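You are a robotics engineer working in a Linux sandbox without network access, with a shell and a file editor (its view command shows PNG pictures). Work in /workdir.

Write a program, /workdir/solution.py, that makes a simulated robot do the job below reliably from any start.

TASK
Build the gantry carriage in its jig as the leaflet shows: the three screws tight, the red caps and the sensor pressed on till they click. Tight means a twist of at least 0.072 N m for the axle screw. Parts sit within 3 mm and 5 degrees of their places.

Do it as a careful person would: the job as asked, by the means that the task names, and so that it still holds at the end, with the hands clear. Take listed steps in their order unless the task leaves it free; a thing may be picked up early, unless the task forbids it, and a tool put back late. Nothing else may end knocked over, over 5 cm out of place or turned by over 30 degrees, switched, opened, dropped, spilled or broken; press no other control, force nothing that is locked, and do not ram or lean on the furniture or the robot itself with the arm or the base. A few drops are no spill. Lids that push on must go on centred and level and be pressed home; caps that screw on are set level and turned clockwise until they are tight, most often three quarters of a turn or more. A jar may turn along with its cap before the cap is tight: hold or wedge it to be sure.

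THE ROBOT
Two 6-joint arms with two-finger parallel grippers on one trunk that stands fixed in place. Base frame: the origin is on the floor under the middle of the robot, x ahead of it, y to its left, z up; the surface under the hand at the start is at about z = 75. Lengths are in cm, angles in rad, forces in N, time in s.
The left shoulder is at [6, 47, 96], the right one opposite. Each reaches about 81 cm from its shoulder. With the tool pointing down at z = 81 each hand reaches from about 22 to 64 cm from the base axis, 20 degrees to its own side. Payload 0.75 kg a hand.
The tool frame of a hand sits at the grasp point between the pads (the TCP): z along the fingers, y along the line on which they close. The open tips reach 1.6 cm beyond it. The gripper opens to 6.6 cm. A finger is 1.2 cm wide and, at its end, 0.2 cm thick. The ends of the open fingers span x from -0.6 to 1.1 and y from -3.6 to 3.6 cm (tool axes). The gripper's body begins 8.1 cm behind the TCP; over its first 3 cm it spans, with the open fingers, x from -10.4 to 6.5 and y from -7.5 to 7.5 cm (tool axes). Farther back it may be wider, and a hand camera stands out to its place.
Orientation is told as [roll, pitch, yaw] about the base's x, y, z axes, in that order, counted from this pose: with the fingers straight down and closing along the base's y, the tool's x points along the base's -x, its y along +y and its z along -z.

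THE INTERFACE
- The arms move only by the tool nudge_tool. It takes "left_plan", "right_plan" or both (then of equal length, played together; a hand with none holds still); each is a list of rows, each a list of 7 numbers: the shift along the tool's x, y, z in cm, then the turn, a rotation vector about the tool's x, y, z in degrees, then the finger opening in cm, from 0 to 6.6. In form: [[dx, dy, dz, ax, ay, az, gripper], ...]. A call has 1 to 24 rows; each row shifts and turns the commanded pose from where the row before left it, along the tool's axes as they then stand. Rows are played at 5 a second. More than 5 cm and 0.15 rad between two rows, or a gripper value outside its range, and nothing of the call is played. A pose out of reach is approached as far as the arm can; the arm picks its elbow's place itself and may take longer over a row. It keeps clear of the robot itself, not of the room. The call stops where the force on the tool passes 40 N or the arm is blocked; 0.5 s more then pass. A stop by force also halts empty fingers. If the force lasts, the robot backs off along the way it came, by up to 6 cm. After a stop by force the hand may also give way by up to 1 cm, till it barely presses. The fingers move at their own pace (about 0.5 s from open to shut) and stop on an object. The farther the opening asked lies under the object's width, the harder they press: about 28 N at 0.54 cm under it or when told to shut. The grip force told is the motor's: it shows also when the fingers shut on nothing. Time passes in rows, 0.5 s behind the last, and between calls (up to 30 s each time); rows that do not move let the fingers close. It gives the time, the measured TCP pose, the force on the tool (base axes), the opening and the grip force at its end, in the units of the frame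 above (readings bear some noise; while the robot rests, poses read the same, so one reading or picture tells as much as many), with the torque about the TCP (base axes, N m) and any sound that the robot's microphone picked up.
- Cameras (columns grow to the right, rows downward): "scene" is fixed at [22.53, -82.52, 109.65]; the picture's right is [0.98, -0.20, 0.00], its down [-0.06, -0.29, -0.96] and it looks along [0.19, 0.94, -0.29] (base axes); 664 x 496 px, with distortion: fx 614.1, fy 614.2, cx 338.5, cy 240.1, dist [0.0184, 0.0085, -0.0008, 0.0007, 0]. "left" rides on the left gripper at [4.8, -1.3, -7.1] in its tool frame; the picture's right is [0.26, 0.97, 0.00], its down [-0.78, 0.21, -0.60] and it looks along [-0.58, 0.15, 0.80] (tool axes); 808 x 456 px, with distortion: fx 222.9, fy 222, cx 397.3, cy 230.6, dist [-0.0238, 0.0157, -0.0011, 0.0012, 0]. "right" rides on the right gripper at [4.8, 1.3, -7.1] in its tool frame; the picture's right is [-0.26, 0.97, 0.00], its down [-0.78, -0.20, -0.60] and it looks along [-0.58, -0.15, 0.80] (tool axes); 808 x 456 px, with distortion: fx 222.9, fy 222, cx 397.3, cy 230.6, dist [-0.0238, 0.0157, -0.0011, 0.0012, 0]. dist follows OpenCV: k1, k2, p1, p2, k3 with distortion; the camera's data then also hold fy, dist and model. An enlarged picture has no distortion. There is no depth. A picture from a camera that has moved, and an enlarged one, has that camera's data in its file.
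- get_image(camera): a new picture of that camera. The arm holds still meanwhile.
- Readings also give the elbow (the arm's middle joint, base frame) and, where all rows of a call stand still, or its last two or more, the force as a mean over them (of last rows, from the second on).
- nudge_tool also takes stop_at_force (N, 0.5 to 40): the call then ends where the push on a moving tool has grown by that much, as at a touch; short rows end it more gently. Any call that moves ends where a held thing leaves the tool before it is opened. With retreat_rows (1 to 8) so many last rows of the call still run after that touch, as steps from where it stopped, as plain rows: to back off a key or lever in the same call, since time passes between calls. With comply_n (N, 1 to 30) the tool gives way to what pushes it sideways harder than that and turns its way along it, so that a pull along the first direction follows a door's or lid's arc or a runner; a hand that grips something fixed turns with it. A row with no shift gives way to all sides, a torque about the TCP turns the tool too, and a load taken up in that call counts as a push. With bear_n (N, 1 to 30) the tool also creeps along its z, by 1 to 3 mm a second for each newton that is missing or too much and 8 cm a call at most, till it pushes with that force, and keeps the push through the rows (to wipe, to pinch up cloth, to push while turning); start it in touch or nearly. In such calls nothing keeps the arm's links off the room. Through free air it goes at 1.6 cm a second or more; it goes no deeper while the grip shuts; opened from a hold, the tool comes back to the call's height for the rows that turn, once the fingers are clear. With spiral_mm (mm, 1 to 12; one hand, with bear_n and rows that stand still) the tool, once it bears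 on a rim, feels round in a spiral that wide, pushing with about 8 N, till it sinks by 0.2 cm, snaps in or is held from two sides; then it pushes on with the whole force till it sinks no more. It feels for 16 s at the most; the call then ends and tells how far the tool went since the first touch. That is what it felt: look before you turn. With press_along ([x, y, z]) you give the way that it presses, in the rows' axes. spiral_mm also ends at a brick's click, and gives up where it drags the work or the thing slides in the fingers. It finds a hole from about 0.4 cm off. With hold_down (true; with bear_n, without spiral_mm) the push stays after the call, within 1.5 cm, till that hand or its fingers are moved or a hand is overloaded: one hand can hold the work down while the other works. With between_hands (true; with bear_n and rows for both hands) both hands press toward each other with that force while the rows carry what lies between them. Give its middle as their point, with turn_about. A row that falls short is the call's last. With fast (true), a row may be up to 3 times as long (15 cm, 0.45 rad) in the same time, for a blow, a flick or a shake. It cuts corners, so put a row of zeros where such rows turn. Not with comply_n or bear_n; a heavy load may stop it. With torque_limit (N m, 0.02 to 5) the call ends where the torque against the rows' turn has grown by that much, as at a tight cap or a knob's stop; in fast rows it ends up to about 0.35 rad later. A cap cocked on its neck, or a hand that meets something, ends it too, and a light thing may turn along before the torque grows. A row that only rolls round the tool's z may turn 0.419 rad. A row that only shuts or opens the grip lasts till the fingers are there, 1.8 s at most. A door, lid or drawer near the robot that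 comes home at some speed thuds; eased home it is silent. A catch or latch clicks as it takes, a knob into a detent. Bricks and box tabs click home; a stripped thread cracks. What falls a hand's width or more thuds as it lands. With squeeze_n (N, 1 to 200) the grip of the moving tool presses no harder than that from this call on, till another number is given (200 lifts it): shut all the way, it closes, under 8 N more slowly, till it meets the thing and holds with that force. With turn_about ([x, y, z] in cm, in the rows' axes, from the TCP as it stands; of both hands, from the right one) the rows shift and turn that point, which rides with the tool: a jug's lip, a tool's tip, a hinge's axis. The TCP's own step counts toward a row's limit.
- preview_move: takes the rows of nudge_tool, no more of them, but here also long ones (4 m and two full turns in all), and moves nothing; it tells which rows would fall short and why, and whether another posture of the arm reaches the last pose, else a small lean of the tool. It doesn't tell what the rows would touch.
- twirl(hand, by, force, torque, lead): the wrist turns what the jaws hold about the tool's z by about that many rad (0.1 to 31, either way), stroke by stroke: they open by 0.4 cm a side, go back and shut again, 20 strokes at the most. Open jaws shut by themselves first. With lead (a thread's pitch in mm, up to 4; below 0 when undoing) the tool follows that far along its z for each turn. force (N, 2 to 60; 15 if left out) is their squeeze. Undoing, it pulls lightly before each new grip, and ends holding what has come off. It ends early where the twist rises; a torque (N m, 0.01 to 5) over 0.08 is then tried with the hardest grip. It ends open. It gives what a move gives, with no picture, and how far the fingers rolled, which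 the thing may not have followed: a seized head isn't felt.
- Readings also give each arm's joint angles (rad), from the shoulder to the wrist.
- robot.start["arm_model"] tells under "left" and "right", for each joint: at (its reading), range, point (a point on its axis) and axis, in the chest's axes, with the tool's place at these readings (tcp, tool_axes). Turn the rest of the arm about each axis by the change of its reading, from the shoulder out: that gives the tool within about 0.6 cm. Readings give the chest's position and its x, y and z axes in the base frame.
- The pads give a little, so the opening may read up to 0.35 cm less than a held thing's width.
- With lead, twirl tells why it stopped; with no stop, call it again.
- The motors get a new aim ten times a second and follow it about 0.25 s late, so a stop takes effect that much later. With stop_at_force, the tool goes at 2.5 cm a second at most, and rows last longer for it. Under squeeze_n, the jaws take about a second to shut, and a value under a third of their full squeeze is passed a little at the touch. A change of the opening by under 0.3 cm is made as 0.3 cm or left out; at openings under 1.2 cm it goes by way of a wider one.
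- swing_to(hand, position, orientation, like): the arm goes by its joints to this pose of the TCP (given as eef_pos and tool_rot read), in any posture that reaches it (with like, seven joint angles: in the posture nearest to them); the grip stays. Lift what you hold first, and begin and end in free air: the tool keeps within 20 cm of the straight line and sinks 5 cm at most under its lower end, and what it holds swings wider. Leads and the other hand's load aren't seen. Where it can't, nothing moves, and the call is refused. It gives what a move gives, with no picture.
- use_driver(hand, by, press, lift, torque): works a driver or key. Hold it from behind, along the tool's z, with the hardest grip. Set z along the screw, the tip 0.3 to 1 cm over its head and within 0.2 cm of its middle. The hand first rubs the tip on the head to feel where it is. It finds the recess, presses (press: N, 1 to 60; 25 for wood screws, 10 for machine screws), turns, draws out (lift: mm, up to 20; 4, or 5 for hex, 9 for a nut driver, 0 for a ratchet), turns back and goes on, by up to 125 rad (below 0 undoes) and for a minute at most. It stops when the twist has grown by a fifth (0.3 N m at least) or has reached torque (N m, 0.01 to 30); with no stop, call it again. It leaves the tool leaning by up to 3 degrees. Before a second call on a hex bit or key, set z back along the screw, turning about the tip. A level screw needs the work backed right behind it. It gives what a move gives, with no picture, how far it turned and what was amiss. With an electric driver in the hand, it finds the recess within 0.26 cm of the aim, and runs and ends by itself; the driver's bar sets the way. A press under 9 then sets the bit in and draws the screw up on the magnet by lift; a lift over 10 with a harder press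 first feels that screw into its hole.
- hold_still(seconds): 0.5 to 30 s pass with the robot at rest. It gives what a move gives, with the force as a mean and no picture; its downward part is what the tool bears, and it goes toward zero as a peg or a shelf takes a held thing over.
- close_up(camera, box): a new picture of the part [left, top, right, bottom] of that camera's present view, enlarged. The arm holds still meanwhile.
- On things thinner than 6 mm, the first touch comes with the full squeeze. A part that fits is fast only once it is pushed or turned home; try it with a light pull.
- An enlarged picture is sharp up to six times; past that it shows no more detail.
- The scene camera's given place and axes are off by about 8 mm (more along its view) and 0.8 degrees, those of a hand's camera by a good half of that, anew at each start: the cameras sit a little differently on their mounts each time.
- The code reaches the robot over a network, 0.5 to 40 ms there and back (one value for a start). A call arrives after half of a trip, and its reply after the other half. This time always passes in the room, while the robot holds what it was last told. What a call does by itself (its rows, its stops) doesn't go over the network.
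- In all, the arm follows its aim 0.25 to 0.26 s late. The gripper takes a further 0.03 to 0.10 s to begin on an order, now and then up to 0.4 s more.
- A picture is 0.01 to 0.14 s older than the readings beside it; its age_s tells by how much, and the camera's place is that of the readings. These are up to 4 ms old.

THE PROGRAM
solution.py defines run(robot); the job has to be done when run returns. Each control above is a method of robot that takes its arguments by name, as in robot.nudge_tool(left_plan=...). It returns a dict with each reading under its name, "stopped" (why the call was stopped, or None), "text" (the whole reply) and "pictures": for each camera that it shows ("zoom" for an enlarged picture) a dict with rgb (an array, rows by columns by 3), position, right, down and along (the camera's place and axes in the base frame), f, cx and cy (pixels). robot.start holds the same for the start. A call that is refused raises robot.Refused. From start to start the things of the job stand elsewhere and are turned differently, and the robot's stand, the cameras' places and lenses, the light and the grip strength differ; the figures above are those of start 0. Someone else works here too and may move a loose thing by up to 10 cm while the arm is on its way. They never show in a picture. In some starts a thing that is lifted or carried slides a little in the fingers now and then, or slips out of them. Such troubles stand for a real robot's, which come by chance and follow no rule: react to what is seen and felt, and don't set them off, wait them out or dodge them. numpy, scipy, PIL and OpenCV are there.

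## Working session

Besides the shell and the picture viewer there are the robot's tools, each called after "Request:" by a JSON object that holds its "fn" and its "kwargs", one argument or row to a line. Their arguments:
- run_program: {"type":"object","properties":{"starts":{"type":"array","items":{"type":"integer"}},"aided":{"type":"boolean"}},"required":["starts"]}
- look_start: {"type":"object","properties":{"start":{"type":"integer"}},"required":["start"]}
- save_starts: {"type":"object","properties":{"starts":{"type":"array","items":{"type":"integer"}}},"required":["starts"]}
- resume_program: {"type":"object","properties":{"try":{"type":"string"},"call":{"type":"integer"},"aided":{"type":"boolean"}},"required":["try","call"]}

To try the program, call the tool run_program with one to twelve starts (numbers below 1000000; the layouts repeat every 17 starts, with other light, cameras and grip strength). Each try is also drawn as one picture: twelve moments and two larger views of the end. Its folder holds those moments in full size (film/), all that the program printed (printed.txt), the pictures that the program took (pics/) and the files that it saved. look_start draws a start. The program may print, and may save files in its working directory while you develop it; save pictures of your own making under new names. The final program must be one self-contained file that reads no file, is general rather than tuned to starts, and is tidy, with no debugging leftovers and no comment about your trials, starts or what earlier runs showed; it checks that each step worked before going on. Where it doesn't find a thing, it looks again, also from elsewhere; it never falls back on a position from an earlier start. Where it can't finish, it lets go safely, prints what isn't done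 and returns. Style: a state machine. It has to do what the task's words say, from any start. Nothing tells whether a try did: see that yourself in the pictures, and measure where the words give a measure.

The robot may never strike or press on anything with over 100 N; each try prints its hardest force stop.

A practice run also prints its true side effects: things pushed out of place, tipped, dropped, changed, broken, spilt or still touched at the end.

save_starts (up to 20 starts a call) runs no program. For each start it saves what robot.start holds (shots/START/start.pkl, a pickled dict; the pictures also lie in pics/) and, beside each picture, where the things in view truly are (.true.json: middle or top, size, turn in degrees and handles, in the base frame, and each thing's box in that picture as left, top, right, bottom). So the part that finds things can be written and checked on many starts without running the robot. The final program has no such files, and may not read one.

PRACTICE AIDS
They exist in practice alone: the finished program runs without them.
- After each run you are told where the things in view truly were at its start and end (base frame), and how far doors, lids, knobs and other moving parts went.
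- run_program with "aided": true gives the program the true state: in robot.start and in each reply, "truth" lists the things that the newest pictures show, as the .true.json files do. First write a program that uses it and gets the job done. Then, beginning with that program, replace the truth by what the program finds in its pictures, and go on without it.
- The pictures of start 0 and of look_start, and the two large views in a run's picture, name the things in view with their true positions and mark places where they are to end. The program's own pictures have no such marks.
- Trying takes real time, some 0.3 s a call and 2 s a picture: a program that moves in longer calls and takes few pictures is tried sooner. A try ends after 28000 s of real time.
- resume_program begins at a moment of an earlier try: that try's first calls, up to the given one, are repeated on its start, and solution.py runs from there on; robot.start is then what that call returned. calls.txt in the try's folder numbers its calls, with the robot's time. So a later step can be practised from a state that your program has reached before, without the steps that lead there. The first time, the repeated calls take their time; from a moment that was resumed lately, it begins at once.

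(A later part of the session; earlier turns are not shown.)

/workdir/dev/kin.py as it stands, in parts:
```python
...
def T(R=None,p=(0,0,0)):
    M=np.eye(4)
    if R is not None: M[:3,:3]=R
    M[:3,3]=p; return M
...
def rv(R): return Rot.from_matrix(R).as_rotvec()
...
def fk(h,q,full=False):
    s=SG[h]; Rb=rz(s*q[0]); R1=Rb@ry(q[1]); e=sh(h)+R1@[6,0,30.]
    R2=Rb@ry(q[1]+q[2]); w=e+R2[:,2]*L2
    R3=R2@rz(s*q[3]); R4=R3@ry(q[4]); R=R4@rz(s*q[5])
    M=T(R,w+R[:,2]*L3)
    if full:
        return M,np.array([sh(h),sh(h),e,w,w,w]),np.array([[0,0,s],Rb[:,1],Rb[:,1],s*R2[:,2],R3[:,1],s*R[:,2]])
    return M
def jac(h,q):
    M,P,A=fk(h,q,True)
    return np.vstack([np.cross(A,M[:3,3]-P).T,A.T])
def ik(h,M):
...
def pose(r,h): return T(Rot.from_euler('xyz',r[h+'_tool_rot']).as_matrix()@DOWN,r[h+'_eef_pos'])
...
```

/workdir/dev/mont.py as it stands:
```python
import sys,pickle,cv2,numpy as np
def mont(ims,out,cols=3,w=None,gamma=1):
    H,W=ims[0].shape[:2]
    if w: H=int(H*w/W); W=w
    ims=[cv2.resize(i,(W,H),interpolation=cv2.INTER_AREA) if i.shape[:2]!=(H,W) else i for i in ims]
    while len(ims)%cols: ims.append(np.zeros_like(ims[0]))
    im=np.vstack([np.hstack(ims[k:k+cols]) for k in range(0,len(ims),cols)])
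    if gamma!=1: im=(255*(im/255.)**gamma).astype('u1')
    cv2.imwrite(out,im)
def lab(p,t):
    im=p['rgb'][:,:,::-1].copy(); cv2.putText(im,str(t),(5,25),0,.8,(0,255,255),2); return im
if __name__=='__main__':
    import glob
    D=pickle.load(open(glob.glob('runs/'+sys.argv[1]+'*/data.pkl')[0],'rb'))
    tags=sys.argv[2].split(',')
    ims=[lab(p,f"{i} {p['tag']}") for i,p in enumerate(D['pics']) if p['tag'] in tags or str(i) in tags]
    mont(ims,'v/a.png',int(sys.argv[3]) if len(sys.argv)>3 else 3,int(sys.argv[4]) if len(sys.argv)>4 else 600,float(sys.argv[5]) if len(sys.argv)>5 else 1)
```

```bash
cd /workdir; cat runs/007_start0/printed.txt | head -75; python3 dev/mont.py 007 body,tip 4 480
```

```text
right 6.6 6.6
right 4.5 4.5
right 3 3.0
right 1.5 1.5
right 0 0.0
left 6.6 6.6
left 4.5 4.5
left 3 3.0
left 1.5 1.5
left 0 0.0
0 [ 1.89 -1.98  9.61  1.57 -8.04  5.42] [  0.89   2.77 -23.59  -2.7   12.73  -9.83] [-1.8, -2.1, 1.8] [0.02, -0.06, 0.13]
1 [ 19.56  14.21 -10.56 -18.98  -9.35   0.62] [-2.61 -2.51 -0.9   1.44  6.3  -2.9 ] [-8.7, -11.3, 0.0] [0.06, 0.04, 0.06]
2 [-34.88  -3.28 -18.69 -10.98  -8.16  -4.74] [ 2.93 16.7  -5.9  -3.59  7.41  4.57] [-2.7, -2.7, -1.9] [-0.08, -0.03, -0.09]
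3 [ 6.17 15.64 -1.93 20.5  -9.98  5.27] [ -3.72  -1.17 -15.04  -2.9    6.19  -6.2 ] [0.9, 2.2, 3.7] [-0.1, 0.0, 0.1]
4 [ 13.55   1.41 -11.15 -13.83  -6.87   3.3 ] [-8.89 12.78  0.31  1.57  0.51 -3.9 ] [-0.4, -1.9, -1.5] [0.12, 0.02, 0.05]
5 [-15.14  -3.14  -2.39   8.11   3.22   5.33] [ 3.77 15.18 -9.8  -4.66 10.26 -5.99] [-6.3, -6.9, -1.7] [0.02, -0.07, 0.05]
6 [ -9.81  -1.94  11.76  22.4  -18.89  22.71] [ -1.43  15.24 -19.27  -3.67  10.48  -6.73] [6.8, 8.3, 0.1] [-0.06, 0.01, 0.12]
7 [20.19 11.72  3.97 -4.71 21.87 29.4 ] [ -1.13   4.01 -14.45  -1.79   8.91  -6.47] [-4.3, -8.1, 0.8] [0.12, 0.03, 0.06]
8 [ 27.02  19.73   5.36 -18.12  -0.07   9.85] [ -5.03  -0.79 -13.44   4.4    5.51   3.42] [0.1, -1.9, 2.5] [-0.05, 0.09, -0.12]
9 [-19.33   5.93   6.45  10.44 -17.76  -9.93] [  2.14  12.7  -14.81  -1.62  13.6    7.32] [-7.8, -8.9, -0.9] [-0.1, 0.02, -0.11]
   rest [  1.16  13.76 -17.95   0.34  14.61   7.36] [-6.2, -8.0, 0.3] [-0.11, -0.04, -0.04]
10 [ -6.55 -17.55  26.09  -7.44   4.93  -3.88] [ -5.41  30.4  -20.66  -1.62  -0.38  -1.5 ] [9.6, 11.9, -2.5] [0.11, 0.01, -0.04]
11 [ 23.75  19.81   9.5  -33.05   0.78  10.26] [-2.43 -0.88 -5.94 -0.97  4.84 -6.68] [-7.3, -8.4, 0.8] [0.09, 0.02, 0.08]
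12 [ 15.06  -9.27  27.33 -19.81  -9.92  14.03] [  6.75  29.04 -24.46  -1.92  10.87  -7.86] [9.6, 14.0, -1.3] [-0.06, 0.02, 0.09]
13 [  0.74  30.04   2.83  -9.5   -5.66 -16.37] [ 3.95 -0.17 -4.98 -0.78  7.76  3.74] [-8.7, -11.5, 0.3] [-0.15, -0.04, -0.13]
14 [-19.17   9.46   8.72  19.42 -11.32  25.34] [  6.17  21.83 -20.33  -1.39  10.1   -9.17] [0.7, 0.7, -1.1] [-0.11, -0.02, 0.1]
15 [ -4.31  23.62  -6.49 -11.03   3.75  15.47] [-3.2   6.67 -5.59  1.51  3.17  1.13] [-6.5, -8.8, -2.0] [0.07, -0.03, -0.04]
16 [  2.42  -8.78 -20.12 -21.02   7.54  14.85] [-3.13 22.97  2.32  3.33  2.64  1.7 ] [1.3, 1.4, -3.7] [0.13, 0.0, 0.01]
17 [ -2.46 -16.12  13.1  -19.21 -10.7    9.32] [ 1.4  20.53 -6.88  0.23 -2.4   3.29] [9.9, 12.8, -1.3] [-0.08, -0.02, -0.08]
18 [-33.75   5.8   -8.72   1.64  -1.14   3.03] [ 6.77 -0.76 10.14 -2.4  -3.8   3.5 ] [-8.1, -9.5, -0.8] [0.0, -0.11, -0.12]
19 [ 10.41 -11.38  21.31  10.89  12.66  17.47] [ 0.72 15.59 -7.26  1.56 -2.07 -6.93] [6.6, 9.1, -1.0] [0.11, 0.02, 0.08]
   rest [ 1.5  14.21 -4.97 -0.28 -2.89 -6.2 ] [6.4, 7.0, 0.0] [0.1, -0.01, 0.05]
20 [ 11.81  12.66   1.13 -21.4   -2.03 -11.54] [-0.84 -6.71  7.13  3.51  3.92  3.2 ] [-8.4, -11.1, -0.7] [0.0, 0.08, -0.1]
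21 [-21.34   3.88  -8.53 -15.45 -15.65   4.03] [ 5.49  5.38 -0.84 -4.27  8.03 -6.01] [-5.3, -7.9, -1.0] [-0.1, 0.06, 0.13]
22 [ 5.38 19.84 -0.21 15.63 21.03 17.25] [ -6.12   3.96 -14.85  -3.55   3.13  -9.3 ] [-3.2, -6.4, 0.9] [0.02, -0.08, 0.11]
23 [-35.48  18.43   5.09   6.36   5.57   5.74] [  0.61  11.5  -28.1   -0.3   16.71   2.93] [-2.7, -2.4, 0.5] [-0.09, 0.05, -0.12]
24 [  4.79  -5.38 -28.52  -1.63 -12.06  16.2 ] [  2.03  36.48 -37.87   0.51  29.87  -5.6 ] [-4.0, -4.7, -2.9] [0.08, 0.02, 0.11]
25 [ -4.33   1.25 -12.74  -7.66  -0.17 -22.28] [  6.69  31.42 -45.36   1.21  19.26   3.65] [6.9, 10.3, -0.4] [-0.04, 0.06, -0.12]
26 [  4.51  -1.59 -17.79 -35.97   7.7   -4.46] [ -1.79  32.13 -36.64   5.37  13.72  -4.46] [6.4, 7.8, -1.0] [0.09, 0.02, 0.08]
27 [ -7.95  -3.54  27.25  -0.75   1.3  -22.31] [ 10.42  32.81 -25.92  -4.78   4.76   7.48] [8.8, 13.1, -1.2] [-0.1, -0.05, -0.06]
28 [24.71 13.76 16.    0.72 13.75  5.56] [ -0.19  15.28 -12.17  -4.81   4.09  -2.84] [-2.4, -4.7, -1.4] [0.07, -0.08, 0.14]
29 [  9.2   -2.28 -22.11  15.43 -29.02  -3.6 ] [  7.    32.16 -24.84  -2.28  19.94   5.44] [-2.1, -2.3, -3.2] [-0.08, -0.02, -0.1]
   rest [  5.5   30.86 -25.42  -0.54  17.75   4.9 ] [1.1, 2.7, -2.3] [-0.13, -0.04, -0.1]
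30 [-1.23 -6.26  3.68 -1.2  -2.62  3.12] [  7.6   31.76 -27.38  -2.37   6.45  -2.13] [9.1, 11.8, -1.0] [0.12, 0.01, 0.08]
31 [ -2.86   8.33   2.11  -2.85 -11.67  -7.85] [  5.04  16.41 -22.8    0.01   9.2    2.75] [3.8, 6.4, -0.5] [-0.09, -0.01, -0.08]
32 [ 6.52 -0.3  -1.7   9.86 -7.7  -3.51] [ -4.33  24.58 -18.98  -7.54   9.48  -1.57] [8.9, 10.1, -2.0] [-0.1, 0.0, 0.08]
33 [-2.84  3.52 -3.98 -3.68 -9.63  4.38] [  3.99  20.29 -11.87   1.66   3.22 -10.51] [8.6, 12.0, -1.9] [0.01, 0.08, 0.08]
34 [ 4.84 -2.86  0.98 -7.76 -2.83  8.27] [ -3.35  23.7  -10.53   3.07  -1.78  -8.18] [10.7, 12.7, -1.3] [0.12, 0.05, 0.09]
35 [ 0.81 13.86 -4.72  3.48 -1.17  3.39] [ 0.64  6.98 -2.9  -8.09 -3.37 -3.36] [2.5, 3.6, 0.0] [-0.06, -0.03, 0.01]
36 [ -0.04  -3.37  -5.21  18.4   -0.46 -12.1 ] [ 2.16 19.5   0.31 -3.71 -7.82  3.8 ] [8.7, 12.3, -1.1] [-0.1, -0.03, -0.06]
37 [-3.89  4.07 -3.    8.16  6.01 -0.91] [ 5.75 11.54 -0.76  0.73 -7.69 -7.53] [7.1, 9.9, -0.1] [0.01, 0.12, 0.04]
38 [-2.83 -6.03 -4.2  -8.84  7.23  9.54] [ 4.23 17.65  2.63  1.5  -6.47 -8.58] [9.8, 13.6, -1.2] [0.02, 0.07, 0.07]
39 [ -7.54  -7.09 -10.61  -5.78 -18.64  -6.85] [ 8.31 18.78  8.45 -0.92 -1.16  5.38] [3.1, 4.4, -2.9] [-0.11, -0.02, -0.09]
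   rest [ 6.98 17.11  9.17  1.85 -4.32  5.01] [2.8, 5.5, -2.9] [-0.07, -0.01, -0.09]
40 [ 7.78 -2.07  5.13 -2.93 10.56  1.2 ] [-2.46 13.66  2.22 -1.52 -7.83 -3.33] [8.5, 11.2, -0.1] [0.02, 0.04, 0.04]
41 [-2.29 15.31 -1.95 -7.33  1.21 -0.23] [ 8.03 -3.91  9.83 -1.21 -2.66 -1.47] [-4.7, -5.6, 1.3] [0.04, 0.07, 0.07]
42 [ 6.4  -5.53  4.83  5.12 -4.01  0.98] [-1.03 17.43  1.09 -4.94 -1.34 -3.05] [5.3, 6.1, -0.7] [-0.04, -0.02, 0.09]
43 [-4.98 14.07 -4.22 -2.72 -6.4  -2.08] [10.54 -2.85  6.16  0.64 -1.21  0.24] [-9.2, -11.1, -0.6] [0.07, 0.02, 0.08]
44 [-0.04  4.61 -3.66 -1.11 -8.5  -4.96] [ 6.29  5.82  5.39 -1.09 -4.1   3.84] [-4.2, -4.8, -1.7] [0.03, 0.0, -0.05]
45 [16.53  6.25 -4.69 -8.02 -5.85 -0.13] [-3.33  4.64  2.06  2.54 -0.71 -2.98] [-6.4, -9.2, -1.9] [0.17, -0.02, 0.07]
46 [ 0.21 -4.47 -7.72  8.53  2.71 -2.25] [ 7.58 16.06  0.14 -1.58 -1.55  0.7 ] [-1.8, -0.2, -1.6] [0.02, -0.12, -0.06]
47 [ -1.32  -3.18 -17.62   0.69  -6.42  -6.02] [ 7.11 13.75  5.27 -1.49 -0.31  3.52] [-0.9, -1.0, -1.6] [-0.04, 0.1, -0.04]
48 [-3.84  4.39 -7.02 -8.61  3.84  4.53] [ 9.24  7.06 -7.16 -2.01  0.79 -8.43] [-0.6, 0.1, 0.0] [0.15, 0.01, 0.06]
49 [-5.75  3.37 -1.75  1.81 -7.57  5.  ] [  8.38   8.75 -13.88  -7.62   2.77  -7.61] [1.1, 3.3, 0.7] [-0.1, 0.03, 0.08]
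   rest [  7.91   8.41 -12.57  -7.37   1.79  -6.1 ] [3.8, 5.0, 0.8] [-0.09, -0.03, 0.07]
50 [  7.22   3.82   3.35 -22.63   1.56  -0.15] [ -5.25   7.96 -16.83   3.56   4.41  -1.28] [2.5, 2.3, 0.7] [0.14, 0.0, -0.04]
51 [-0.88 -3.78  0.33  2.47 -1.58 -2.78] [ 3.23 15.08 -9.87 -6.71 -1.53  1.81] [7.4, 8.8, 0.5] [-0.14, -0.05, -0.07]
52 [ 7.38 -6.63  6.18  1.06 -4.83 -1.74] [ -3.82  18.48 -15.5   -3.22   5.86  -0.03] [4.1, 4.0, -1.3] [0.05, -0.09, -0.01]
53 [-5.52  4.05  2.09 -3.34 -6.61  1.81] [ 8.5   5.86 -7.18 -1.87 -1.52 -2.15] [3.4, 6.6, 1.7] [-0.03, 0.06, 0.02]
54 [ 5.74 -0.68  2.51 -2.26  0.41 -1.75] [ -3.45  12.48 -11.35  -2.52   6.31   0.67] [0.1, 0.9, -0.8] [0.07, -0.08, 0.0]
55 [ 1.76 -9.06  3.87 -1.38  2.15 -2.04] [  1.62  19.31 -10.34  -4.93   9.83   1.99] [-0.6, -1.0, -2.8] [0.05, 0.06, 0.04]
56 [  1.92  -6.44   7.13 -10.22  -6.24   1.41] [  0.98  16.95 -14.28  -1.48  11.84  -1.92] [0.1, -0.4, -0.7] [-0.02, 0.12, 0.01]
57 [ 8.78  1.67 -1.49 -8.55 -1.15 -0.12] [-5.84  7.13 -4.67 -1.23  5.4  -0.32] [-6.9, -8.8, -1.6] [-0.01, -0.05, -0.07]
58 [10.14  3.73 -9.17 12.16 -2.37 -5.28] [ -4.21   7.38 -17.03  -5.64  11.65   4.07] [-9.0, -12.1, -0.1] [-0.02, -0.07, -0.03]
59 [ 8.85 -0.3  -2.2   1.31  5.07  5.96] [ -2.85  11.3  -15.91  -1.61   0.52  -7.22] [6.5, 7.1, 0.7] [-0.02, 0.06, 0.01]
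```

View /workdir/v/a.png

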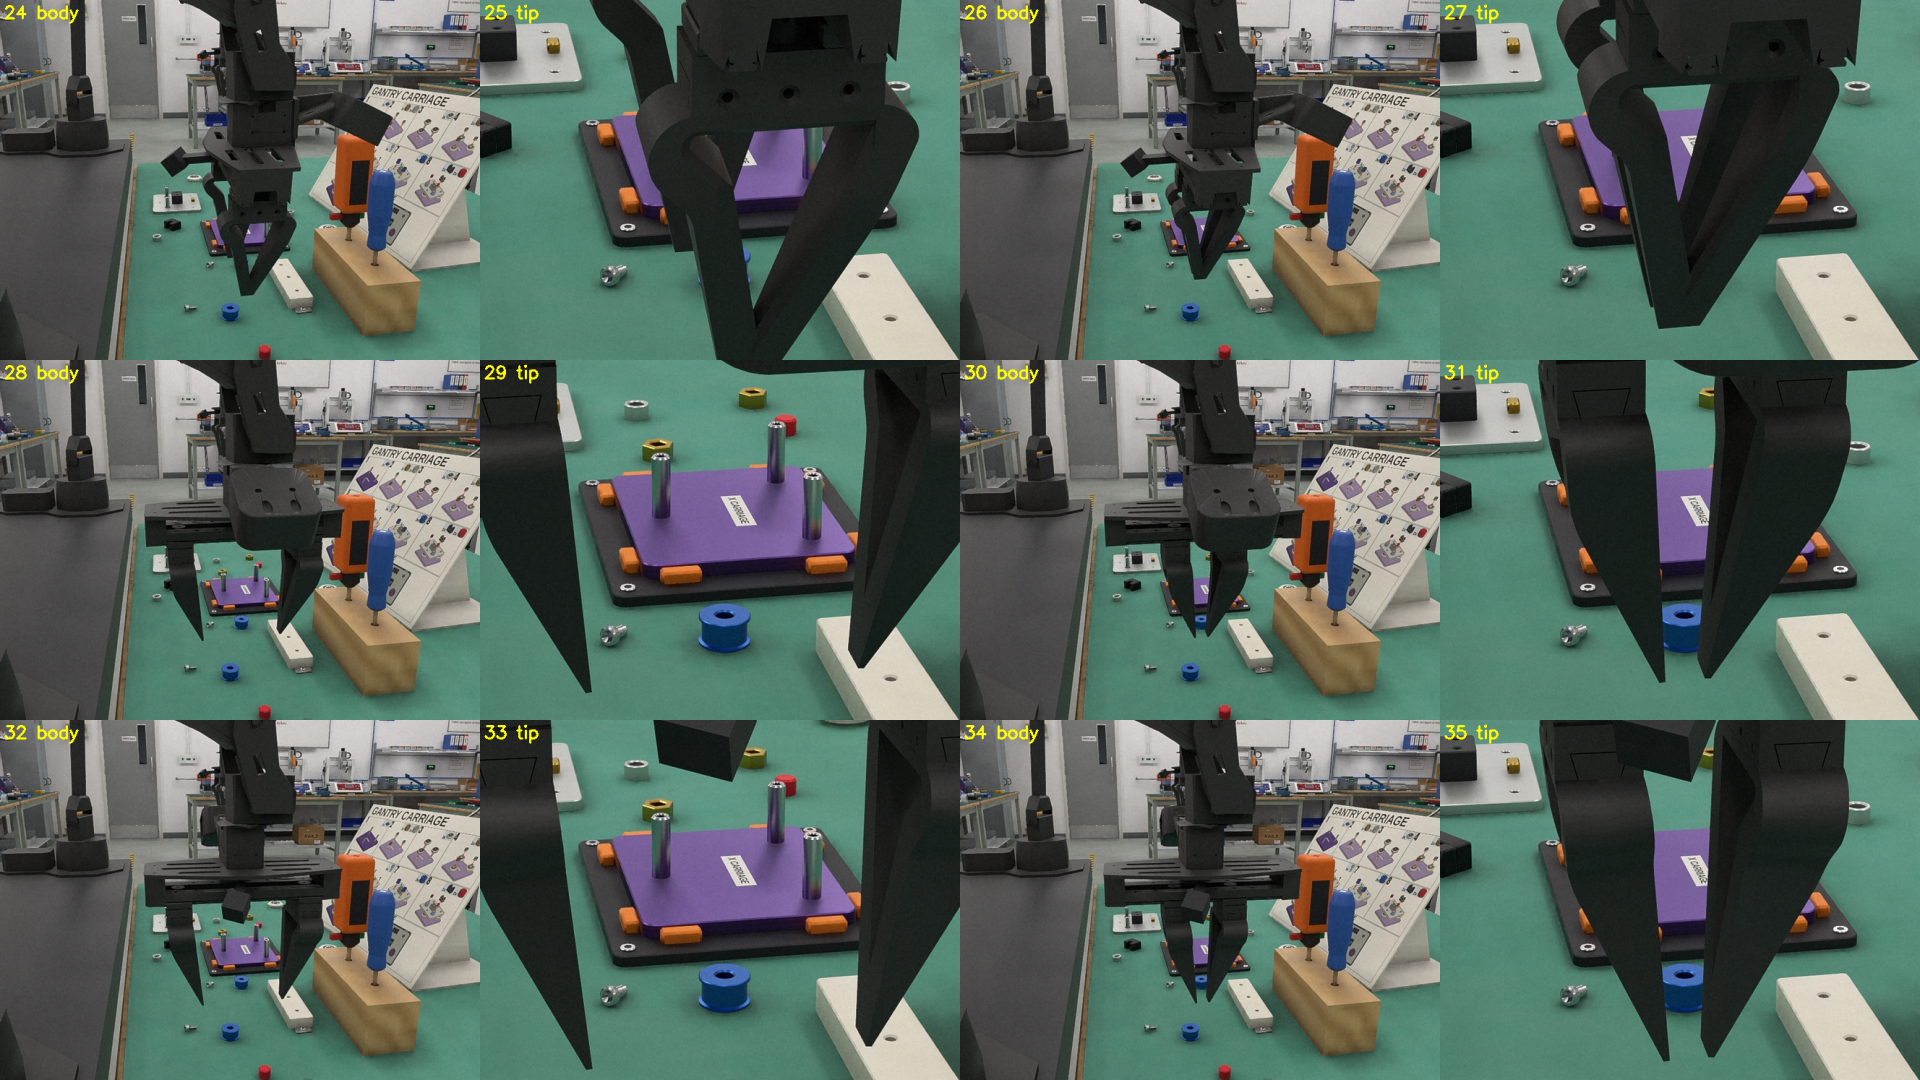

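```bash
cd /workdir; cat > dev/an4.py <<'EOF'
from kin import *
np.set_printoptions(precision=1,suppress=True,linewidth=220)
D=pickle.load(open('runs/007_start0/data.pkl','rb')); L=D['log'][-62:]; h='right'
prev=None
for _,A,r in L:
    M=pose(r,h); q=ik(h,M); qc=ik(h,A); J=jac(h,q); W=np.r_[np.array(r[h+'_contact_force'])/100,r[h+'_ft_torque']]; tau=J.T@W
    if prev is not None:
        print('dcmd',(qc-prev[1])[:3]*1e3,'dq',(q-prev[0])[:3]*1e3,'res',(q-qc)[:3]*1e3,'tau',tau[:3]*10,'cart',(M[:3,3]-A[:3,3])*10,'rot',rv(M[:3,:3]@A[:3,:3].T)*1e3, r['time_s'])
    prev=q,qc
print(L[-1][2]['text'])
EOF
PYTHONPATH=dev python3 dev/an4.py
```

```text
Traceback (most recent call last):
  File "/workdir/dev/an4.py", line 1, in <module>
    from kin import *
  File "/workdir/dev/kin.py", line 1, in <module>
    import numpy as np, cv2, pickle, time
ModuleNotFoundError: No module named 'cv2'
```

```bash
cd /workdir; echo $PYTHONPATH; python3 dev/an4.py
```

```text
dcmd [ 0.  26.1 85.1] dq [ 0.3 17.3 88.3] res [  3.2  -5.  -13.9] tau [  0.5 -14.  -10.7] cart [0.8 2.7 6.5] rot [ 8.4 -9.5  8.7] 50.1
dcmd [ 1.9 -2.   9.6] dq [-0.4  5.8 -0. ] res [  0.9   2.8 -23.6] tau [ 2.2 -7.4  1.5] cart [1.9 2.4 5.1] rot [ 5.9 -5.7 11.1] 50.8
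dcmd [ 17.7  16.2 -20.2] dq [14.2 10.9  2.5] res [-2.6 -2.5 -0.9] tau [ 1.8 14.5 35.3] cart [ 0.4 -1.3  1.8] rot [-1.2  3.3 -0.1] 51.7
dcmd [-54.4 -17.5  -8.1] dq [-48.9   1.7 -13.1] res [ 2.9 16.7 -5.9] tau [ 1.1 14.4 14.8] cart [-1.7 -0.7 -7.1] rot [-16.8   8.3  -1.1] 52.8
dcmd [41.  18.9 16.8] dq [34.4  1.   7.6] res [ -3.7  -1.2 -15. ] tau [  4.2 -21.2 -14.6] cart [3.7 0.6 4.7] rot [ 7.  -7.6  3.1] 53.5
dcmd [  7.4 -14.2  -9.2] dq [ 2.2 -0.3  6.1] res [-8.9 12.8  0.3] tau [-3.9  9.   7.5] cart [ 2.6 -3.8 -6.9] rot [-9.6  9.9 -5.3] 54.4
dcmd [-28.7  -4.5   8.8] dq [-16.   -2.1  -1.3] res [ 3.8 15.2 -9.8] tau [ 4.4 17.9 26.9] cart [-1.5 -0.2 -5.1] rot [-14.4   6.9  10.6] 55.5
dcmd [ 5.3  1.2 14.1] dq [0.1 1.2 4.7] res [ -1.4  15.2 -19.3] tau [ -0.6 -11.3 -26.6] cart [ 1.9  0.  -2.7] rot [-6.4  1.9  6.2] 56.3
dcmd [30.  13.7 -7.8] dq [30.3  2.4 -3. ] res [ -1.1   4.  -14.4] tau [-6.4  4.5 19.8] cart [1.6 0.6 1.9] rot [ 1.  -1.2  5.5] 57.2
dcmd [6.8 8.  1.4] dq [2.9 3.2 2.4] res [ -5.   -0.8 -13.4] tau [ -7.6 -10.7  -1.8] cart [2.8 0.9 4.1] rot [ 9.2 -2.2 -9.3] 58.3
dcmd [-46.3 -13.8   1.1] dq [-39.2  -0.3  -0.3] res [  2.1  12.7 -14.8] tau [ 2.3 18.4 33. ] cart [-0.8  0.3 -2.4] rot [-10.9   5.   -4.5] 59.0
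dcmd [ 12.8 -23.5  19.6] dq [ 5.2 -5.8 13.8] res [ -5.4  30.4 -20.7] tau [ -1.4  -4.2 -33.2] cart [  3.8  -0.2 -10.6] rot [-8.2  4.7 -3.6] 62.4
dcmd [ 30.3  37.4 -16.6] dq [33.3  6.1 -1.9] res [-2.4 -0.9 -5.9] tau [ 5.   7.5 25.6] cart [ 1.6 -0.3  2.2] rot [ 1.7 -0.8  4.2] 63.5
dcmd [ -8.7 -29.1  17.8] dq [ 0.5  0.8 -0.7] res [  6.7  29.  -24.5] tau [  4.1 -11.4 -39.3] cart [-1.9  2.7 -8.5] rot [-12.8   8.9  14.7] 64.2
dcmd [-14.3  39.3 -24.5] dq [-17.1  10.1  -5. ] res [ 4.  -0.2 -5. ] tau [-1.5 16.  37.1] cart [-1.7  1.   1.7] rot [-3.   0.4  0.4] 65.2
dcmd [-19.9 -20.6   5.9] dq [-17.7   1.4  -9.5] res [  6.2  21.8 -20.3] tau [0.3 5.4 1.1] cart [-1.9  2.4 -5.9] rot [-8.7  7.4 15.7] 66.3
dcmd [ 14.9  14.2 -15.2] dq [ 5.5 -1.  -0.5] res [-3.2  6.7 -5.6] tau [-1.9 22.1 32.1] cart [ 1.1 -0.8 -2. ] rot [-2.6  3.6 -4.6] 67.0
dcmd [  6.7 -32.4 -13.6] dq [  6.8 -16.1  -5.7] res [-3.1 23.   2.3] tau [-0.8 16.6  3.9] cart [ -1.2  -3.2 -12.7] rot [-20.3  19.3  -5.4] 67.9
dcmd [-4.9 -7.3 33.2] dq [-0.4 -9.8 24. ] res [ 1.4 20.5 -6.9] tau [ -0.7  -9.5 -36.9] cart [-0.5  0.6 -9.1] rot [-9.1  6.6 -1.9] 69.0
dcmd [-31.3  21.9 -21.8] dq [-25.9   0.6  -4.8] res [ 6.8 -0.8 10.1] tau [ 0.6 16.4 32.7] cart [-3.5  0.6 -2.4] rot [-6.2  1.2  3.7] 69.7
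dcmd [ 44.2 -17.2  30. ] dq [38.1 -0.8 12.6] res [ 0.7 15.6 -7.3] tau [  1.2  -7.4 -26.7] cart [-0.2  0.9 -6.4] rot [-3.2  6.   7.2] 70.7
dcmd [  1.4  24.  -20.2] dq [-0.2  1.7 -5.8] res [-0.8 -6.7  7.1] tau [-0.9 18.8 37.4] cart [-1.3 -1.3  1.8] rot [-1.7  4.8 -4.7] 74.3
dcmd [-33.2  -8.8  -9.7] dq [-26.8   3.3 -17.6] res [ 5.5  5.4 -0.8] tau [-2.9 16.2 27.4] cart [-2.8 -0.2 -2.4] rot [-11.9   5.3  12.1] 75.0
dcmd [26.7 16.   8.3] dq [15.1 14.5 -5.7] res [ -6.1   4.  -14.8] tau [-5.8  2.2 14.6] cart [ 4.8 -0.2  1.8] rot [ 5.4 -6.   3.7] 76.0
dcmd [-40.9  -1.4   5.3] dq [-34.1   6.1  -8. ] res [  0.6  11.5 -28.1] tau [1.8 2.3 8.7] cart [1.4 2.1 1.8] rot [-0.6 -0.6 -2. ] 77.1
dcmd [ 40.3 -23.8 -33.6] dq [ 41.7   1.2 -43.4] res [  2.   36.5 -37.9] tau [ 3.1 21.1 21.9] cart [-1.1  0.5 -8.6] rot [-21.9  18.2   7.7] 77.8
dcmd [-9.1  6.6 15.8] dq [-4.5  1.6  8.3] res [  6.7  31.4 -45.4] tau [  2.8  -9.7 -28.2] cart [-0.5  5.6 -4.2] rot [-3.9  3.7  2.9] 78.7
dcmd [ 8.8 -2.8 -5. ] dq [ 0.4 -2.1  3.7] res [ -1.8  32.1 -36.6] tau [ -0.7  -5.5 -22.4] cart [ 1.7  2.5 -7. ] rot [-3.8 10.4  1.4] 79.9
dcmd [-12.5  -2.   45. ] dq [-0.2 -1.3 55.8] res [ 10.4  32.8 -25.9] tau [  4.3 -11.4 -36.9] cart [ -2.3   4.4 -10.4] rot [-13.    2.2   4.1] 80.6
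dcmd [ 32.7  17.3 -11.2] dq [22.  -0.2  2.5] res [ -0.2  15.3 -12.2] tau [-2.9 12.3 15.8] cart [ 1.2 -0.1 -4.7] rot [-8.2  0.9  3.6] 81.5
dcmd [-15.5 -16.  -38.1] dq [ -8.3   0.8 -50.8] res [  7.   32.2 -24.8] tau [ 0.8 21.  16.6] cart [ -3.3   1.1 -10.1] rot [-23.7  14.    2.4] 82.7
dcmd [-10.4  -4.   25.8] dq [-9.8 -4.4 23.2] res [  7.6  31.8 -27.4] tau [ -0.1 -11.6 -35.4] cart [-1.4  4.  -9.5] rot [-9.8  5.  10.1] 85.9
dcmd [-1.6 14.6 -1.6] dq [-4.2 -0.8  3. ] res [  5.   16.4 -22.8] tau [  3.7  -4.7 -16.5] cart [-0.8  3.3 -2.4] rot [-2.5  1.3  2.4] 86.8
dcmd [ 9.4 -8.6 -3.8] dq [ 0.  -0.5  0. ] res [ -4.3  24.6 -19. ] tau [ -4.5  -3.  -27.6] cart [ 3.2 -2.  -7.8] rot [-16.3   3.4  -1.3] 88.0
dcmd [-9.4  3.8 -2.3] dq [-1.  -0.5  4.8] res [  4.   20.3 -11.9] tau [  3.1  -5.5 -31.7] cart [-1.8  1.7 -7.6] rot [-7.1  9.8 14.1] 88.7
dcmd [ 7.7 -6.4  5. ] dq [ 0.3 -3.   6.3] res [ -3.3  23.7 -10.5] tau [ -3.4 -11.8 -39.1] cart [ 1.2 -0.3 -9.9] rot [-6.4 10.4  4.2] 89.6
dcmd [-4.  16.7 -5.7] dq [-0.   0.   1.9] res [ 0.6  7.  -2.9] tau [  1.1  -4.5 -10.8] cart [ 1.4 -0.3 -3.1] rot [-5.  -5.4  5.4] 90.7
dcmd [ -0.9 -17.2  -0.5] dq [ 0.7 -4.7  2.7] res [ 2.2 19.5  0.3] tau [  1.6  -9.8 -34.5] cart [ -0.7  -0.2 -10.7] rot [-12.2   3.9  -1.1] 91.4
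dcmd [-3.8  7.4  2.2] dq [-0.3 -0.5  1.1] res [ 5.8 11.5 -0.8] tau [  1.9 -11.9 -29.8] cart [-2.2  2.3 -6.2] rot [-1.1  3.4 12.9] 92.3
dcmd [  1.1 -10.1  -1.2] dq [-0.5 -4.   2.2] res [ 4.2 17.6  2.6] tau [  3.2 -11.1 -38.8] cart [ -2.7   0.6 -10.2] rot [-9.1 10.8 12.4] 93.4
dcmd [-4.7 -1.1 -6.4] dq [-0.6  0.1 -0.6] res [ 8.3 18.8  8.5] tau [ 0.2 10.4 -5.2] cart [ -5.7  -0.4 -12.3] rot [-21.7  14.6   3.2] 94.1
dcmd [15.3  5.  15.7] dq [ 4.5 -0.1  9.5] res [-2.5 13.7  2.2] tau [  0.3 -14.6 -35.3] cart [ 1.  -1.3 -8. ] rot [-6.9  4.2  1.1] 97.6
dcmd [-10.1  17.4  -7.1] dq [ 0.4 -0.2  0.5] res [ 8.  -3.9  9.8] tau [ 2.6  1.2 15.3] cart [-4.1  1.2 -0.6] rot [-3.1  1.3  9.7] 98.7
dcmd [  8.7 -20.8   6.8] dq [-0.4  0.5 -2. ] res [-1.  17.4  1.1] tau [ -2.1  -4.8 -18.5] cart [ 0.1 -2.4 -9.5] rot [-16.3   6.9   2.9] 99.4
dcmd [-11.4  19.6  -9.1] dq [ 0.2 -0.7 -4. ] res [10.5 -2.9  6.2] tau [ 4.3 18.1 37.5] cart [-5.1  2.7 -0.1] rot [-1.3  1.7 10.2] 100.3
dcmd [ 4.9 -9.5  0.6] dq [ 0.7 -0.8 -0.2] res [6.3 5.8 5.4] tau [ 2.  15.5 20.3] cart [-3.2  1.  -4.6] rot [-6.7  2.9  2.7] 101.4
dcmd [16.6  1.6 -1. ] dq [ 6.9  0.5 -4.4] res [-3.3  4.6  2.1] tau [-1.2 20.4 31.6] cart [ 0.5 -1.4 -3. ] rot [-3.   6.  -0.9] 102.2
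dcmd [-16.3 -10.7  -3. ] dq [-5.4  0.7 -4.9] res [ 7.6 16.1  0.1] tau [6.4 8.9 6.4] cart [-3.8  1.2 -8.6] rot [-12.7   7.5   7.1] 103.2
dcmd [-1.5  1.3 -9.9] dq [-2.  -1.  -4.8] res [ 7.1 13.8  5.3] tau [ 0.2 10.8  8.5] cart [-4.3  0.1 -8.7] rot [-16.1   9.8   3.9] 104.3
dcmd [-2.5  7.6 10.6] dq [-0.4  0.9 -1.8] res [ 9.2  7.1 -7.2] tau [ 3.4 -0.8 -0.4] cart [-3.   3.4 -1.8] rot [-0.9  0.  17.9] 105.0
dcmd [-1.9 -1.   5.3] dq [-2.8  0.7 -1.4] res [  8.4   8.7 -13.9] tau [ 6.8 -6.1 -9. ] cart [-1.1  3.4 -0.9] rot [-1.9 -6.4 17.2] 105.9
dcmd [13.   0.4  5.1] dq [-0.7 -0.3  2.2] res [ -5.3   8.  -16.8] tau [ -3.5  -8.2 -11.2] cart [3.2 0.7 0.3] rot [ 5.8  0.3 -4.7] 109.5
dcmd [-8.1 -7.6 -3. ] dq [ 0.4 -0.5  3.9] res [ 3.2 15.1 -9.9] tau [ -3.7 -13.7 -29.1] cart [ 0.5  1.2 -5.5] rot [-7.1 -3.2  2.6] 110.3
dcmd [ 8.3 -2.8  5.8] dq [1.2 0.5 0.2] res [ -3.8  18.5 -15.5] tau [ -4.6   0.1 -11.7] cart [ 2.6 -0.9 -5.5] rot [-9.   2.8 -3.2] 111.2
dcmd [-12.9  10.7  -4.1] dq [-0.6 -1.9  4.2] res [ 8.5  5.9 -7.2] tau [  7.  -16.  -22.1] cart [-2.4  3.7 -1.3] rot [ 1.4 -2.9 10.9] 112.3
dcmd [11.3 -4.7  0.4] dq [-0.7  1.9 -3.7] res [ -3.5  12.5 -11.3] tau [ 2.5  2.4 -0.9] cart [ 2.  -1.2 -3.4] rot [-7.5  2.4 -3.6] 113.2
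dcmd [-4.  -8.4  1.4] dq [ 1.1 -1.5  2.4] res [  1.6  19.3 -10.3] tau [-0.3 15.9 10.1] cart [-0.7 -1.1 -7.1] rot [-18.1   7.3   0.6] 114.1
dcmd [0.2 2.6 3.3] dq [-0.5  0.3 -0.7] res [  1.   17.  -14.3] tau [-1.6  4.8  3.3] cart [-0.5 -0.2 -4.8] rot [-12.2   7.9   3.1] 115.2
dcmd [ 6.9  8.1 -8.6] dq [ 0.  -1.7  1. ] res [-5.8  7.1 -4.7] tau [ 0.1 19.7 31.8] cart [ 2.3 -2.5 -2.4] rot [-7.   3.8 -5.3] 115.9
dcmd [ 1.4  2.1 -7.7] dq [  3.    2.3 -20. ] res [ -4.2   7.4 -17. ] tau [-0.6 15.2 36.9] cart [ 3.4 -1.1  0.9] rot [-5.4 -3.7 -7.1] 116.8
dcmd [-1.3 -4.   7. ] dq [ 0.1 -0.1  8.1] res [ -2.8  11.3 -15.9] tau [ -4.8 -12.9 -25. ] cart [ 3.1  1.1 -1.8] rot [ 3.1 -2.8  4.5] 117.9
time_s: 117.9
left_eef_pos: [41.77, 36.11, 100.0]
left_tool_rot: [-0.012, 0.007, -0.004]
left_contact_force: [-0.2, -0.1, 0.1]
left_mean force: [0.74, 0.07, -0.16]
left_ft_torque: [-0.01, 0.01, -0.04]
left_width: 6.58
left_grip_force: 0.1
left_joint angles: [0.288, 0.068, 0.0, 1.689, 0.014, 1.389, 0.281]
left_elbow: [13.71, 44.71, 125.51]
right_eef_pos: [37.89, -4.63, 85.91]
right_tool_rot: [0.0, 0.173, 0.88]
right_contact_force: [6.5, 7.1, 0.7]
right_mean force: [4.42, 6.07, 0.75]
right_ft_torque: [-0.02, 0.06, 0.01]
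right_width: 0.94
right_grip_force: 0.0
right_joint angles: [0.923, 0.878, 0.0, 0.859, 0.009, 1.578, 0.042]
right_elbow: [22.19, -25.6, 110.61]
right joints allow a turn about the tool's z of: [2.967, -2.967]
chest position: [0.01, 0.01, 96.01]
chest axes: [[1.0, 0.0, 0.0], [0.0, 1.0, 0.0], [0.0, 0.0, 1.0]]
```

```bash
cd /workdir; cat > dev/an4.py <<'EOF'
from kin import *
np.set_printoptions(precision=1,suppress=True,linewidth=250,sign=' ')
import sys
D=pickle.load(open('runs/007_start0/data.pkl','rb')); L=D['log'][-62:]; h='right'
Q=[];C=[];TA=[]
for _,A,r in L:
    M=pose(r,h); q=ik(h,M); qc=ik(h,A); J=jac(h,q); W=np.r_[np.array(r[h+'_contact_force'])/100,r[h+'_ft_torque']]; Q.append(q);C.append(qc);TA.append(J.T@W)
Q,C,TA=map(np.array,(Q,C,TA)); R=(Q-C)
kp=[]
for j in range(6):
    a=np.polyfit(np.diff(TA[:,j]),np.diff(R[:,j]),1)[0]; kp.append(1/a)
    E=R[:,j]-a*TA[:,j]; print(j,'kp',1/a,'tau range',TA[:,j].min(),TA[:,j].max(),'drift mean/sd',E.mean()*1e3,E.std()*1e3,'step sd',np.diff(E).std()*1e3,'ac',np.corrcoef(E[1:],E[:-1])[0,1])
RC=Q-TA/np.array(kp)
for k in range(1,len(Q)):
    A=fk(h,C[k]);B=fk(h,RC[k]); A0=fk(h,C[k-1])
    print(k-2,'step %s %s'%(np.round((A[:3,3]-A0[:3,3])*10,1),np.round(rv(A[:3,:3]@A0[:3,:3].T)*1e3)),'   off',(B[:3,3]-A[:3,3])*10,rv(B[:3,:3]@A[:3,:3].T)*1e3,(RC[k]-C[k])*1e3)
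for run in ('006','007'):
  D=pickle.load(open('runs/%s_start0/data.pkl'%run,'rb'))
  for h,A,r in D['log'][:45]:
    M=pose(r,h); print(h,r['time_s'],(M[:3,3]-A[:3,3])*10,rv(M[:3,:3]@A[:3,:3].T)*1e3,(ik(h,M)-ik(h,A))*1e3,r[h+'_contact_force'])
EOF
python3 dev/an4.py
```

```text
0 kp 96.78942838049448 tau range -0.7558199999999999 0.7024999999999995 drift mean/sd 1.2172404864157422 3.87693508502361 step sd 5.0989182263900705 ac 0.14232929749463805
1 kp -583.5574114695485 tau range -2.1241806177038107 2.2107621225530134 drift mean/sd 13.399090895206093 10.448620612458447 step sd 12.993264644733152 ac 0.2352455602070003
2 kp 584.3085803872651 tau range -3.9302561724137233 3.750245285480146 drift mean/sd -10.269806880560747 11.458277893736456 step sd 7.678847428851517 ac 0.7767183081629572
3 kp 182.92616637418527 tau range -0.3433338948441869 0.28551896211956385 drift mean/sd -1.535531540087945 2.8397989959458383 step sd 4.248142383693932 ac -0.10320781673160133
4 kp 1437.4265763688772 tau range -3.3698512052632603 2.999075136373274 drift mean/sd 4.868569641561293 6.992814675432921 step sd 6.023328187395779 ac 0.6321719911874027
5 kp 21.45629014970882 tau range -0.14576780710877416 0.15189940985911832 drift mean/sd -1.1875980967859396 2.6860847476979473 step sd 3.5156262809912553 ac 0.1115690455815816
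-1 step [ -0.   0. -40.] [-0.  0. -0.]    off [ 0.8  2.4  7.3] [  8.2 -10.3   1.4] [  2.7  -7.4 -12.1  -3.    6.7   1.8]
0 step [-1.4  0.3 -1.7] [ 1.  0. -4.]    off [ 3.   1.9  5.9] [ 6.9 -7.5  3.2] [ -1.4   1.5 -23.8  -2.6  12.3  -4.1]
1 step [-2.   6.1 -3.3] [ -7. -19.  26.]    off [ 2.3 -0.6  2. ] [ 2.5 -1.  -5. ] [-4.4 -0.  -6.9  0.8  4.4  0.4]
2 step [ 23.7 -14.1  11.5] [ 25.  -8. -50.]    off [-0.9 -0.8 -7.8] [-16.    8.4   2.5] [ 1.8 19.2 -8.4 -3.7  6.9 -0.1]
3 step [-25.7  12.9 -14.5] [-8. 44. 26.]    off [ 5.4 -1.   6. ] [ 7.1 -8.9 -5.1] [ -8.   -4.8 -12.5  -3.3   6.4  -2.2]
4 step [  4.2   0.7  10. ] [ -4. -39.  15.]    off [ 1.  -2.3 -7.3] [-9.7  9.9 -4.3] [-4.8 14.3 -1.   2.   0.4 -0.9]
5 step [ 6.4 -9.5  0.5] [  2.  26. -34.]    off [ 1.1 -0.9 -5.6] [-12.7   4.6   4.2] [ -0.8  18.3 -14.4  -5.1   9.1  -4. ]
6 step [-4.  4. -5.] [ 12.   5. -15.]    off [ 0.8 -0.7 -2.8] [-10.    4.2   1.6] [ -0.8  13.3 -14.7  -3.2  11.9  -1.5]
7 step [-12.8   0.2  -3.7] [-54.   6.  29.]    off [-0.7  3.6  2.3] [ 4.2 -3.3  8.4] [  5.5   4.8 -17.8  -0.8   7.7  -2.8]
8 step [ 1.1  3.  -5.4] [  5. -15.  29.]    off [-0.5  3.6  4.9] [11.8 -1.7  3.3] [  2.8  -2.6 -13.1   5.4   5.2  -1.7]
9 step [17.8 -7.6  6.4] [ 43.   7. -32.]    off [ 1.1  0.5 -2.7] [-7.2  2.8 -1.5] [ -0.3  15.9 -20.5  -2.1  11.9   1.8]
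10 step [-6.8 -3.6  8. ] [-26.  -3.  10.]    off [  2.2  -1.2 -11.6] [-13.8   9.1  -1. ] [ -4.   29.7 -15.   -1.8   1.8  -2.6]
11 step [ -7.9   7.4 -15.4] [-30. -12.  21.]    off [ 4.7 -1.1  2.6] [ 4.2 -5.3 -4.9] [ -7.6   0.4 -10.3  -2.3   3.3  -2.5]
12 step [ 1.9 -0.6 10.2] [ 25.  -3. -15.]    off [-1.2 -0.3 -9.1] [-19.   12.2   6.5] [  2.5  27.1 -17.7  -2.3  13.2  -3.9]
13 step [  5.   -2.4 -14.2] [-6. 24. 13.]    off [-1.4  2.9  1.8] [ 2.7 -1.5  8.8] [  5.5   2.6 -11.3  -0.2   5.7  -3.3]
14 step [ 4.9 -1.3  9.2] [ 28.   4. -67.]    off [-1.9  2.3 -6.4] [-9.4  8.  11.6] [  5.8  22.8 -20.5  -0.7  10.2  -5.4]
15 step [-1.8  0.5 -3.1] [-28. -13.  31.]    off [ 1.   0.8 -2.6] [ 0.1  2.1 -1. ] [ -1.2  10.5 -11.1   1.7   1.8  -0.5]
16 step [  2.3   5.6  20.9] [ 28. -33.   9.]    off [ -1.7  -3.2 -14. ] [-22.7  20.6  -5.6] [-2.3 25.8  1.7  3.1  3.1  2.8]
17 step [-0.6 -4.4 -5.5] [-4.  7.  1.]    off [-2.  -0.6 -9.8] [-14.   11.6   2.9] [ 2.1 18.9 -0.6  0.6 -0.2 -0.9]
18 step [10.6 -6.6 -5.6] [  6.  23. -29.]    off [-2.3  1.5 -2.5] [-2.1 -0.8  9.1] [ 6.1  2.1  4.5 -2.4 -5.4 -2.7]
19 step [-25.    8.7   1.8] [-17.  22.  29.]    off [-0.3 -0.6 -6.8] [-8.   7.8  1.6] [-0.6 14.3 -2.7  1.  -0.5 -2.4]
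20 step [ 7.9  1.  -8. ] [ -7. -28.  36.]    off [-0.6  0.2  1.7] [ 2.4  2.   0.3] [ 0.1 -3.5  0.7  2.9  2.  -0.8]
21 step [16.6 -5.3  6.7] [ 27. -17. -49.]    off [-3.5  1.8 -2.7] [-9.3  3.3  9.1] [ 8.5  8.2 -5.5 -3.3  6.7 -0.1]
22 step [-22.8   3.8  -9.2] [-31.  60.   8.]    off [ 2.4  2.5  2.2] [ 8.3 -7.1  4.8] [ -0.2   4.3 -17.4  -1.7   2.2  -4.7]
23 step [ 19.4 -12.8  -1.3] [  5. -13. -28.]    off [ 2.6  1.8  1.9] [ 1.  -1.3  1.8] [ -1.3  11.9 -29.6  -0.9  16.1  -2.8]
24 step [-6.8 23.3 20.9] [ 53. -54.  31.]    off [ 0.8 -0.1 -9.6] [-22.   16.6  -0.9] [ -1.2  40.1 -41.6  -0.1  29.1  -0.1]
25 step [ 0.7 -9.1 -7.4] [-27.  20.  30.]    off [ 0.1  3.5 -4.5] [-7.8  6.5  5.4] [  3.8  29.7 -40.5   0.1  20.9  -1.7]
26 step [ 0.8 -0.6  3.2] [-19. -25.  -4.]    off [ 0.8  1.8 -7.5] [-7.5 12.5 -2. ] [ -1.1  31.2 -32.8   5.5  15.2  -0.3]
27 step [ -6.4  -7.5 -11. ] [-6. 53. -1.]    off [ -1.5   1.5 -10.9] [-18.    6.4   3.4] [  6.   30.9 -19.6  -5.3   6.9   3.8]
28 step [-14.7   9.2  -5.7] [-18.   8.   5.]    off [ 0.1  1.4 -5.2] [-7.4  0.1  0.3] [  2.8  17.4 -14.9  -3.6   3.5   3.3]
29 step [ 15.9  12.6  17.1] [ 87. -45. -10.]    off [ -2.7   1.2 -11.3] [-23.5  14.7   6.6] [  6.1  35.7 -27.7  -2.3  19.5   0.3]
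30 step [  0.3 -14.3  -4.1] [-49.  15. -14.]    off [-2.5  2.6 -9.9] [-15.3   8.    6. ] [  7.7  29.8 -21.3  -2.6   8.6   2.2]
31 step [ 1.4 -0.2 -7.6] [-3.  3.  9.]    off [ 0.4  1.4 -2.7] [-4.8  3.2  2.8] [  1.2  15.6 -20.   -0.7  10.2  -1.4]
32 step [-5.3  5.4  5.7] [ 14.   4.   3.]    off [ 0.1 -1.6 -8.6] [-20.6   7.8   0. ] [  0.3  24.1 -14.3  -6.1  11.3   1.6]
33 step [ 6.4 -4.2 -1.5] [ -9. -12. -15.]    off [-1.4 -0.8 -8.4] [-13.2  12.6   6.9] [ 0.8 19.3 -6.4  0.9  5.3 -6.3]
34 step [-3.8  0.4  2.3] [-7. -0.  5.]    off [ -1.5  -0.7 -10.4] [-12.3  14.2   2.6] [ 0.1 21.7 -3.8  3.4  0.6 -3.1]
35 step [-0.5 -0.4 -7.3] [-3. 17. -1.]    off [ 1.6 -1.  -3.1] [-6.2 -4.3  4.3] [-0.5  6.2 -1.1 -8.  -2.8 -3.4]
36 step [-0.9  2.9  9.3] [ 24.   3.  12.]    off [ -0.9  -2.1 -11.3] [-16.9   8.    0.8] [ 0.5 17.8  6.2 -4.  -5.8  0.3]
37 step [ 1.7 -4.5 -4.3] [-20.   0. -13.]    off [-2.1  0.5 -6.3] [-5.7  5.2  8.5] [ 3.8  9.5  4.3 -0.2 -6.1 -4.9]
38 step [ 2.9 -0.9  5.7] [ -3. -21.  -6.]    off [ -2.4  -2.1 -10.8] [-15.6  13.9   5.5] [ 0.9 15.7  9.3  0.7 -4.2 -4.8]
39 step [ 5.6  4.2  1.5] [ 30. -16.  11.]    off [ -5.9  -0.9 -13.5] [-23.9  17.3   7.6] [ 8.1 20.6  9.3 -0.8 -0.4  0.6]
40 step [-13.1  -2.8  -5.9] [-39.  32.   7.]    off [ 0.2 -2.7 -8.2] [-11.7   7.   -1.4] [-2.7 11.2  8.3 -1.7 -5.9 -1.1]
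41 step [ 6.  -2.3 -7.7] [-3. -3. -8.]    off [-2.3  0.9 -0. ] [-1.3 -2.   3.3] [ 5.3 -3.7  7.2 -2.  -3.7  2.4]
42 step [-4.7  5.5  9.1] [23. -2.  5.]    off [-1.5 -2.3 -9.9] [-18.9   9.2   1.1] [ 1.1 16.6  4.2 -4.  -0.2  0.7]
43 step [ 6.5 -4.  -8.1] [-11.  -1.  -7.]    off [-2.1  2.5 -0.2] [ 1.8 -2.7  1.8] [ 6.1  0.3 -0.3 -0.3 -3.1  4.4]
44 step [-1.6  2.8  4.8] [10. -5.  7.]    off [-1.8  0.8 -5.2] [-5.6  1.8  2.9] [ 4.3  8.5  1.9 -1.7 -4.9  1.7]
45 step [-6.2  4.1 -0.5] [-7. -4. 13.]    off [ 0.7 -0.  -3.5] [-0.7  3.5 -3.5] [-2.1  8.1 -3.4  2.6 -2.1  1. ]
46 step [ 4.4 -3.1  6.8] [ 14.  10. -17.]    off [-0.7 -1.  -9.1] [-13.2   7.4   4. ] [ 1.  17.6 -0.9 -2.6 -1.6 -2.7]
47 step [ 4.4  1.8  1.6] [ 10. -17.   3.]    off [-4.1  0.1 -9.3] [-16.4   9.7   5.1] [ 6.9 15.6  3.8 -1.9 -0.5  2.1]
48 step [-0.7 -6.2 -6.5] [-29.   9. -11.]    off [-1.3  2.2 -1.8] [-1.9 -1.3 11. ] [ 5.7  6.9 -7.1 -3.1  0.8 -4.9]
49 step [-0.2  1.5 -1.2] [12.  4. -4.]    off [ 1.8  0.7 -0.8] [-3.5 -7.1  7.1] [  1.4   7.7 -12.3  -8.6   3.1  -4.2]
50 step [-3.5 -1.3 -1.2] [-26.  -9.  22.]    off [ 1.4  1.6  0.6] [ 5.2  1.2  0. ] [ -1.7   6.5 -14.9   3.7   4.9  -2.5]
51 step [ 0.7  2.1  4.7] [ 26.  12. -10.]    off [-2.1  1.5 -5.5] [-9.2  0.7 10.4] [ 7.  12.7 -4.9 -5.5 -0.  -2.4]
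52 step [-3.6  2.  -0.1] [-1. -1.  7.]    off [ 0.   0.2 -6. ] [-10.5   5.5   2.2] [  0.9  18.5 -13.5  -2.1   6.7  -0.8]
53 step [ 6.3 -4.4 -4.6] [ -7.  -1. -16.]    off [ 0.4  0.5 -0.8] [-1.3 -3.1  2.8] [ 1.2  3.1 -3.4 -3.4 -0.6 -1. ]
54 step [-5.5  2.9  2.6] [-1.  3. 15.]    off [ 3.1 -2.1 -3.7] [-8.3  2.6 -5.9] [ -6.   12.9 -11.2  -2.9   6.5   0.5]
55 step [ 1.6 -1.   4.1] [ 5. -2. -4.]    off [-0.7 -0.9 -8.1] [-19.3   7.3  -1.6] [  1.9  22.  -12.1  -5.2   9.7   4.5]
56 step [ 1.7 -0.6 -2.5] [-4. -9. -2.]    off [-1.1  0.3 -5.1] [-12.6   7.8   3.6] [  2.6  17.8 -14.8  -1.6  11.8  -0.7]
57 step [-2.9  2.7 -1.9] [-2.  4.  8.]    off [ 3.1 -1.5 -2.8] [-3.8  2.2 -1.8] [ -5.9  10.5 -10.1  -1.2   3.9  -3.9]
58 step [-2.7  4.5  0.9] [ 18.  13.   3.]    off [ 4.1  0.5  1.1] [-0.3 -6.5 -4.8] [ -3.6  10.  -23.3  -5.1   9.6   2.2]
59 step [ 0.6 -3.9  0.5] [-16.  -4. -10.]    off [ 0.2  1.9 -1.7] [ 0.8 -0.2  8.7] [  2.1   9.1 -11.6  -0.8   1.8  -6.5]Traceback (most recent call last):
  File "/workdir/dev/an4.py", line 19, in <module>
    for h,A,r in D['log'][:45]:
                 ~^^^^^^^
KeyError: 'log'
```

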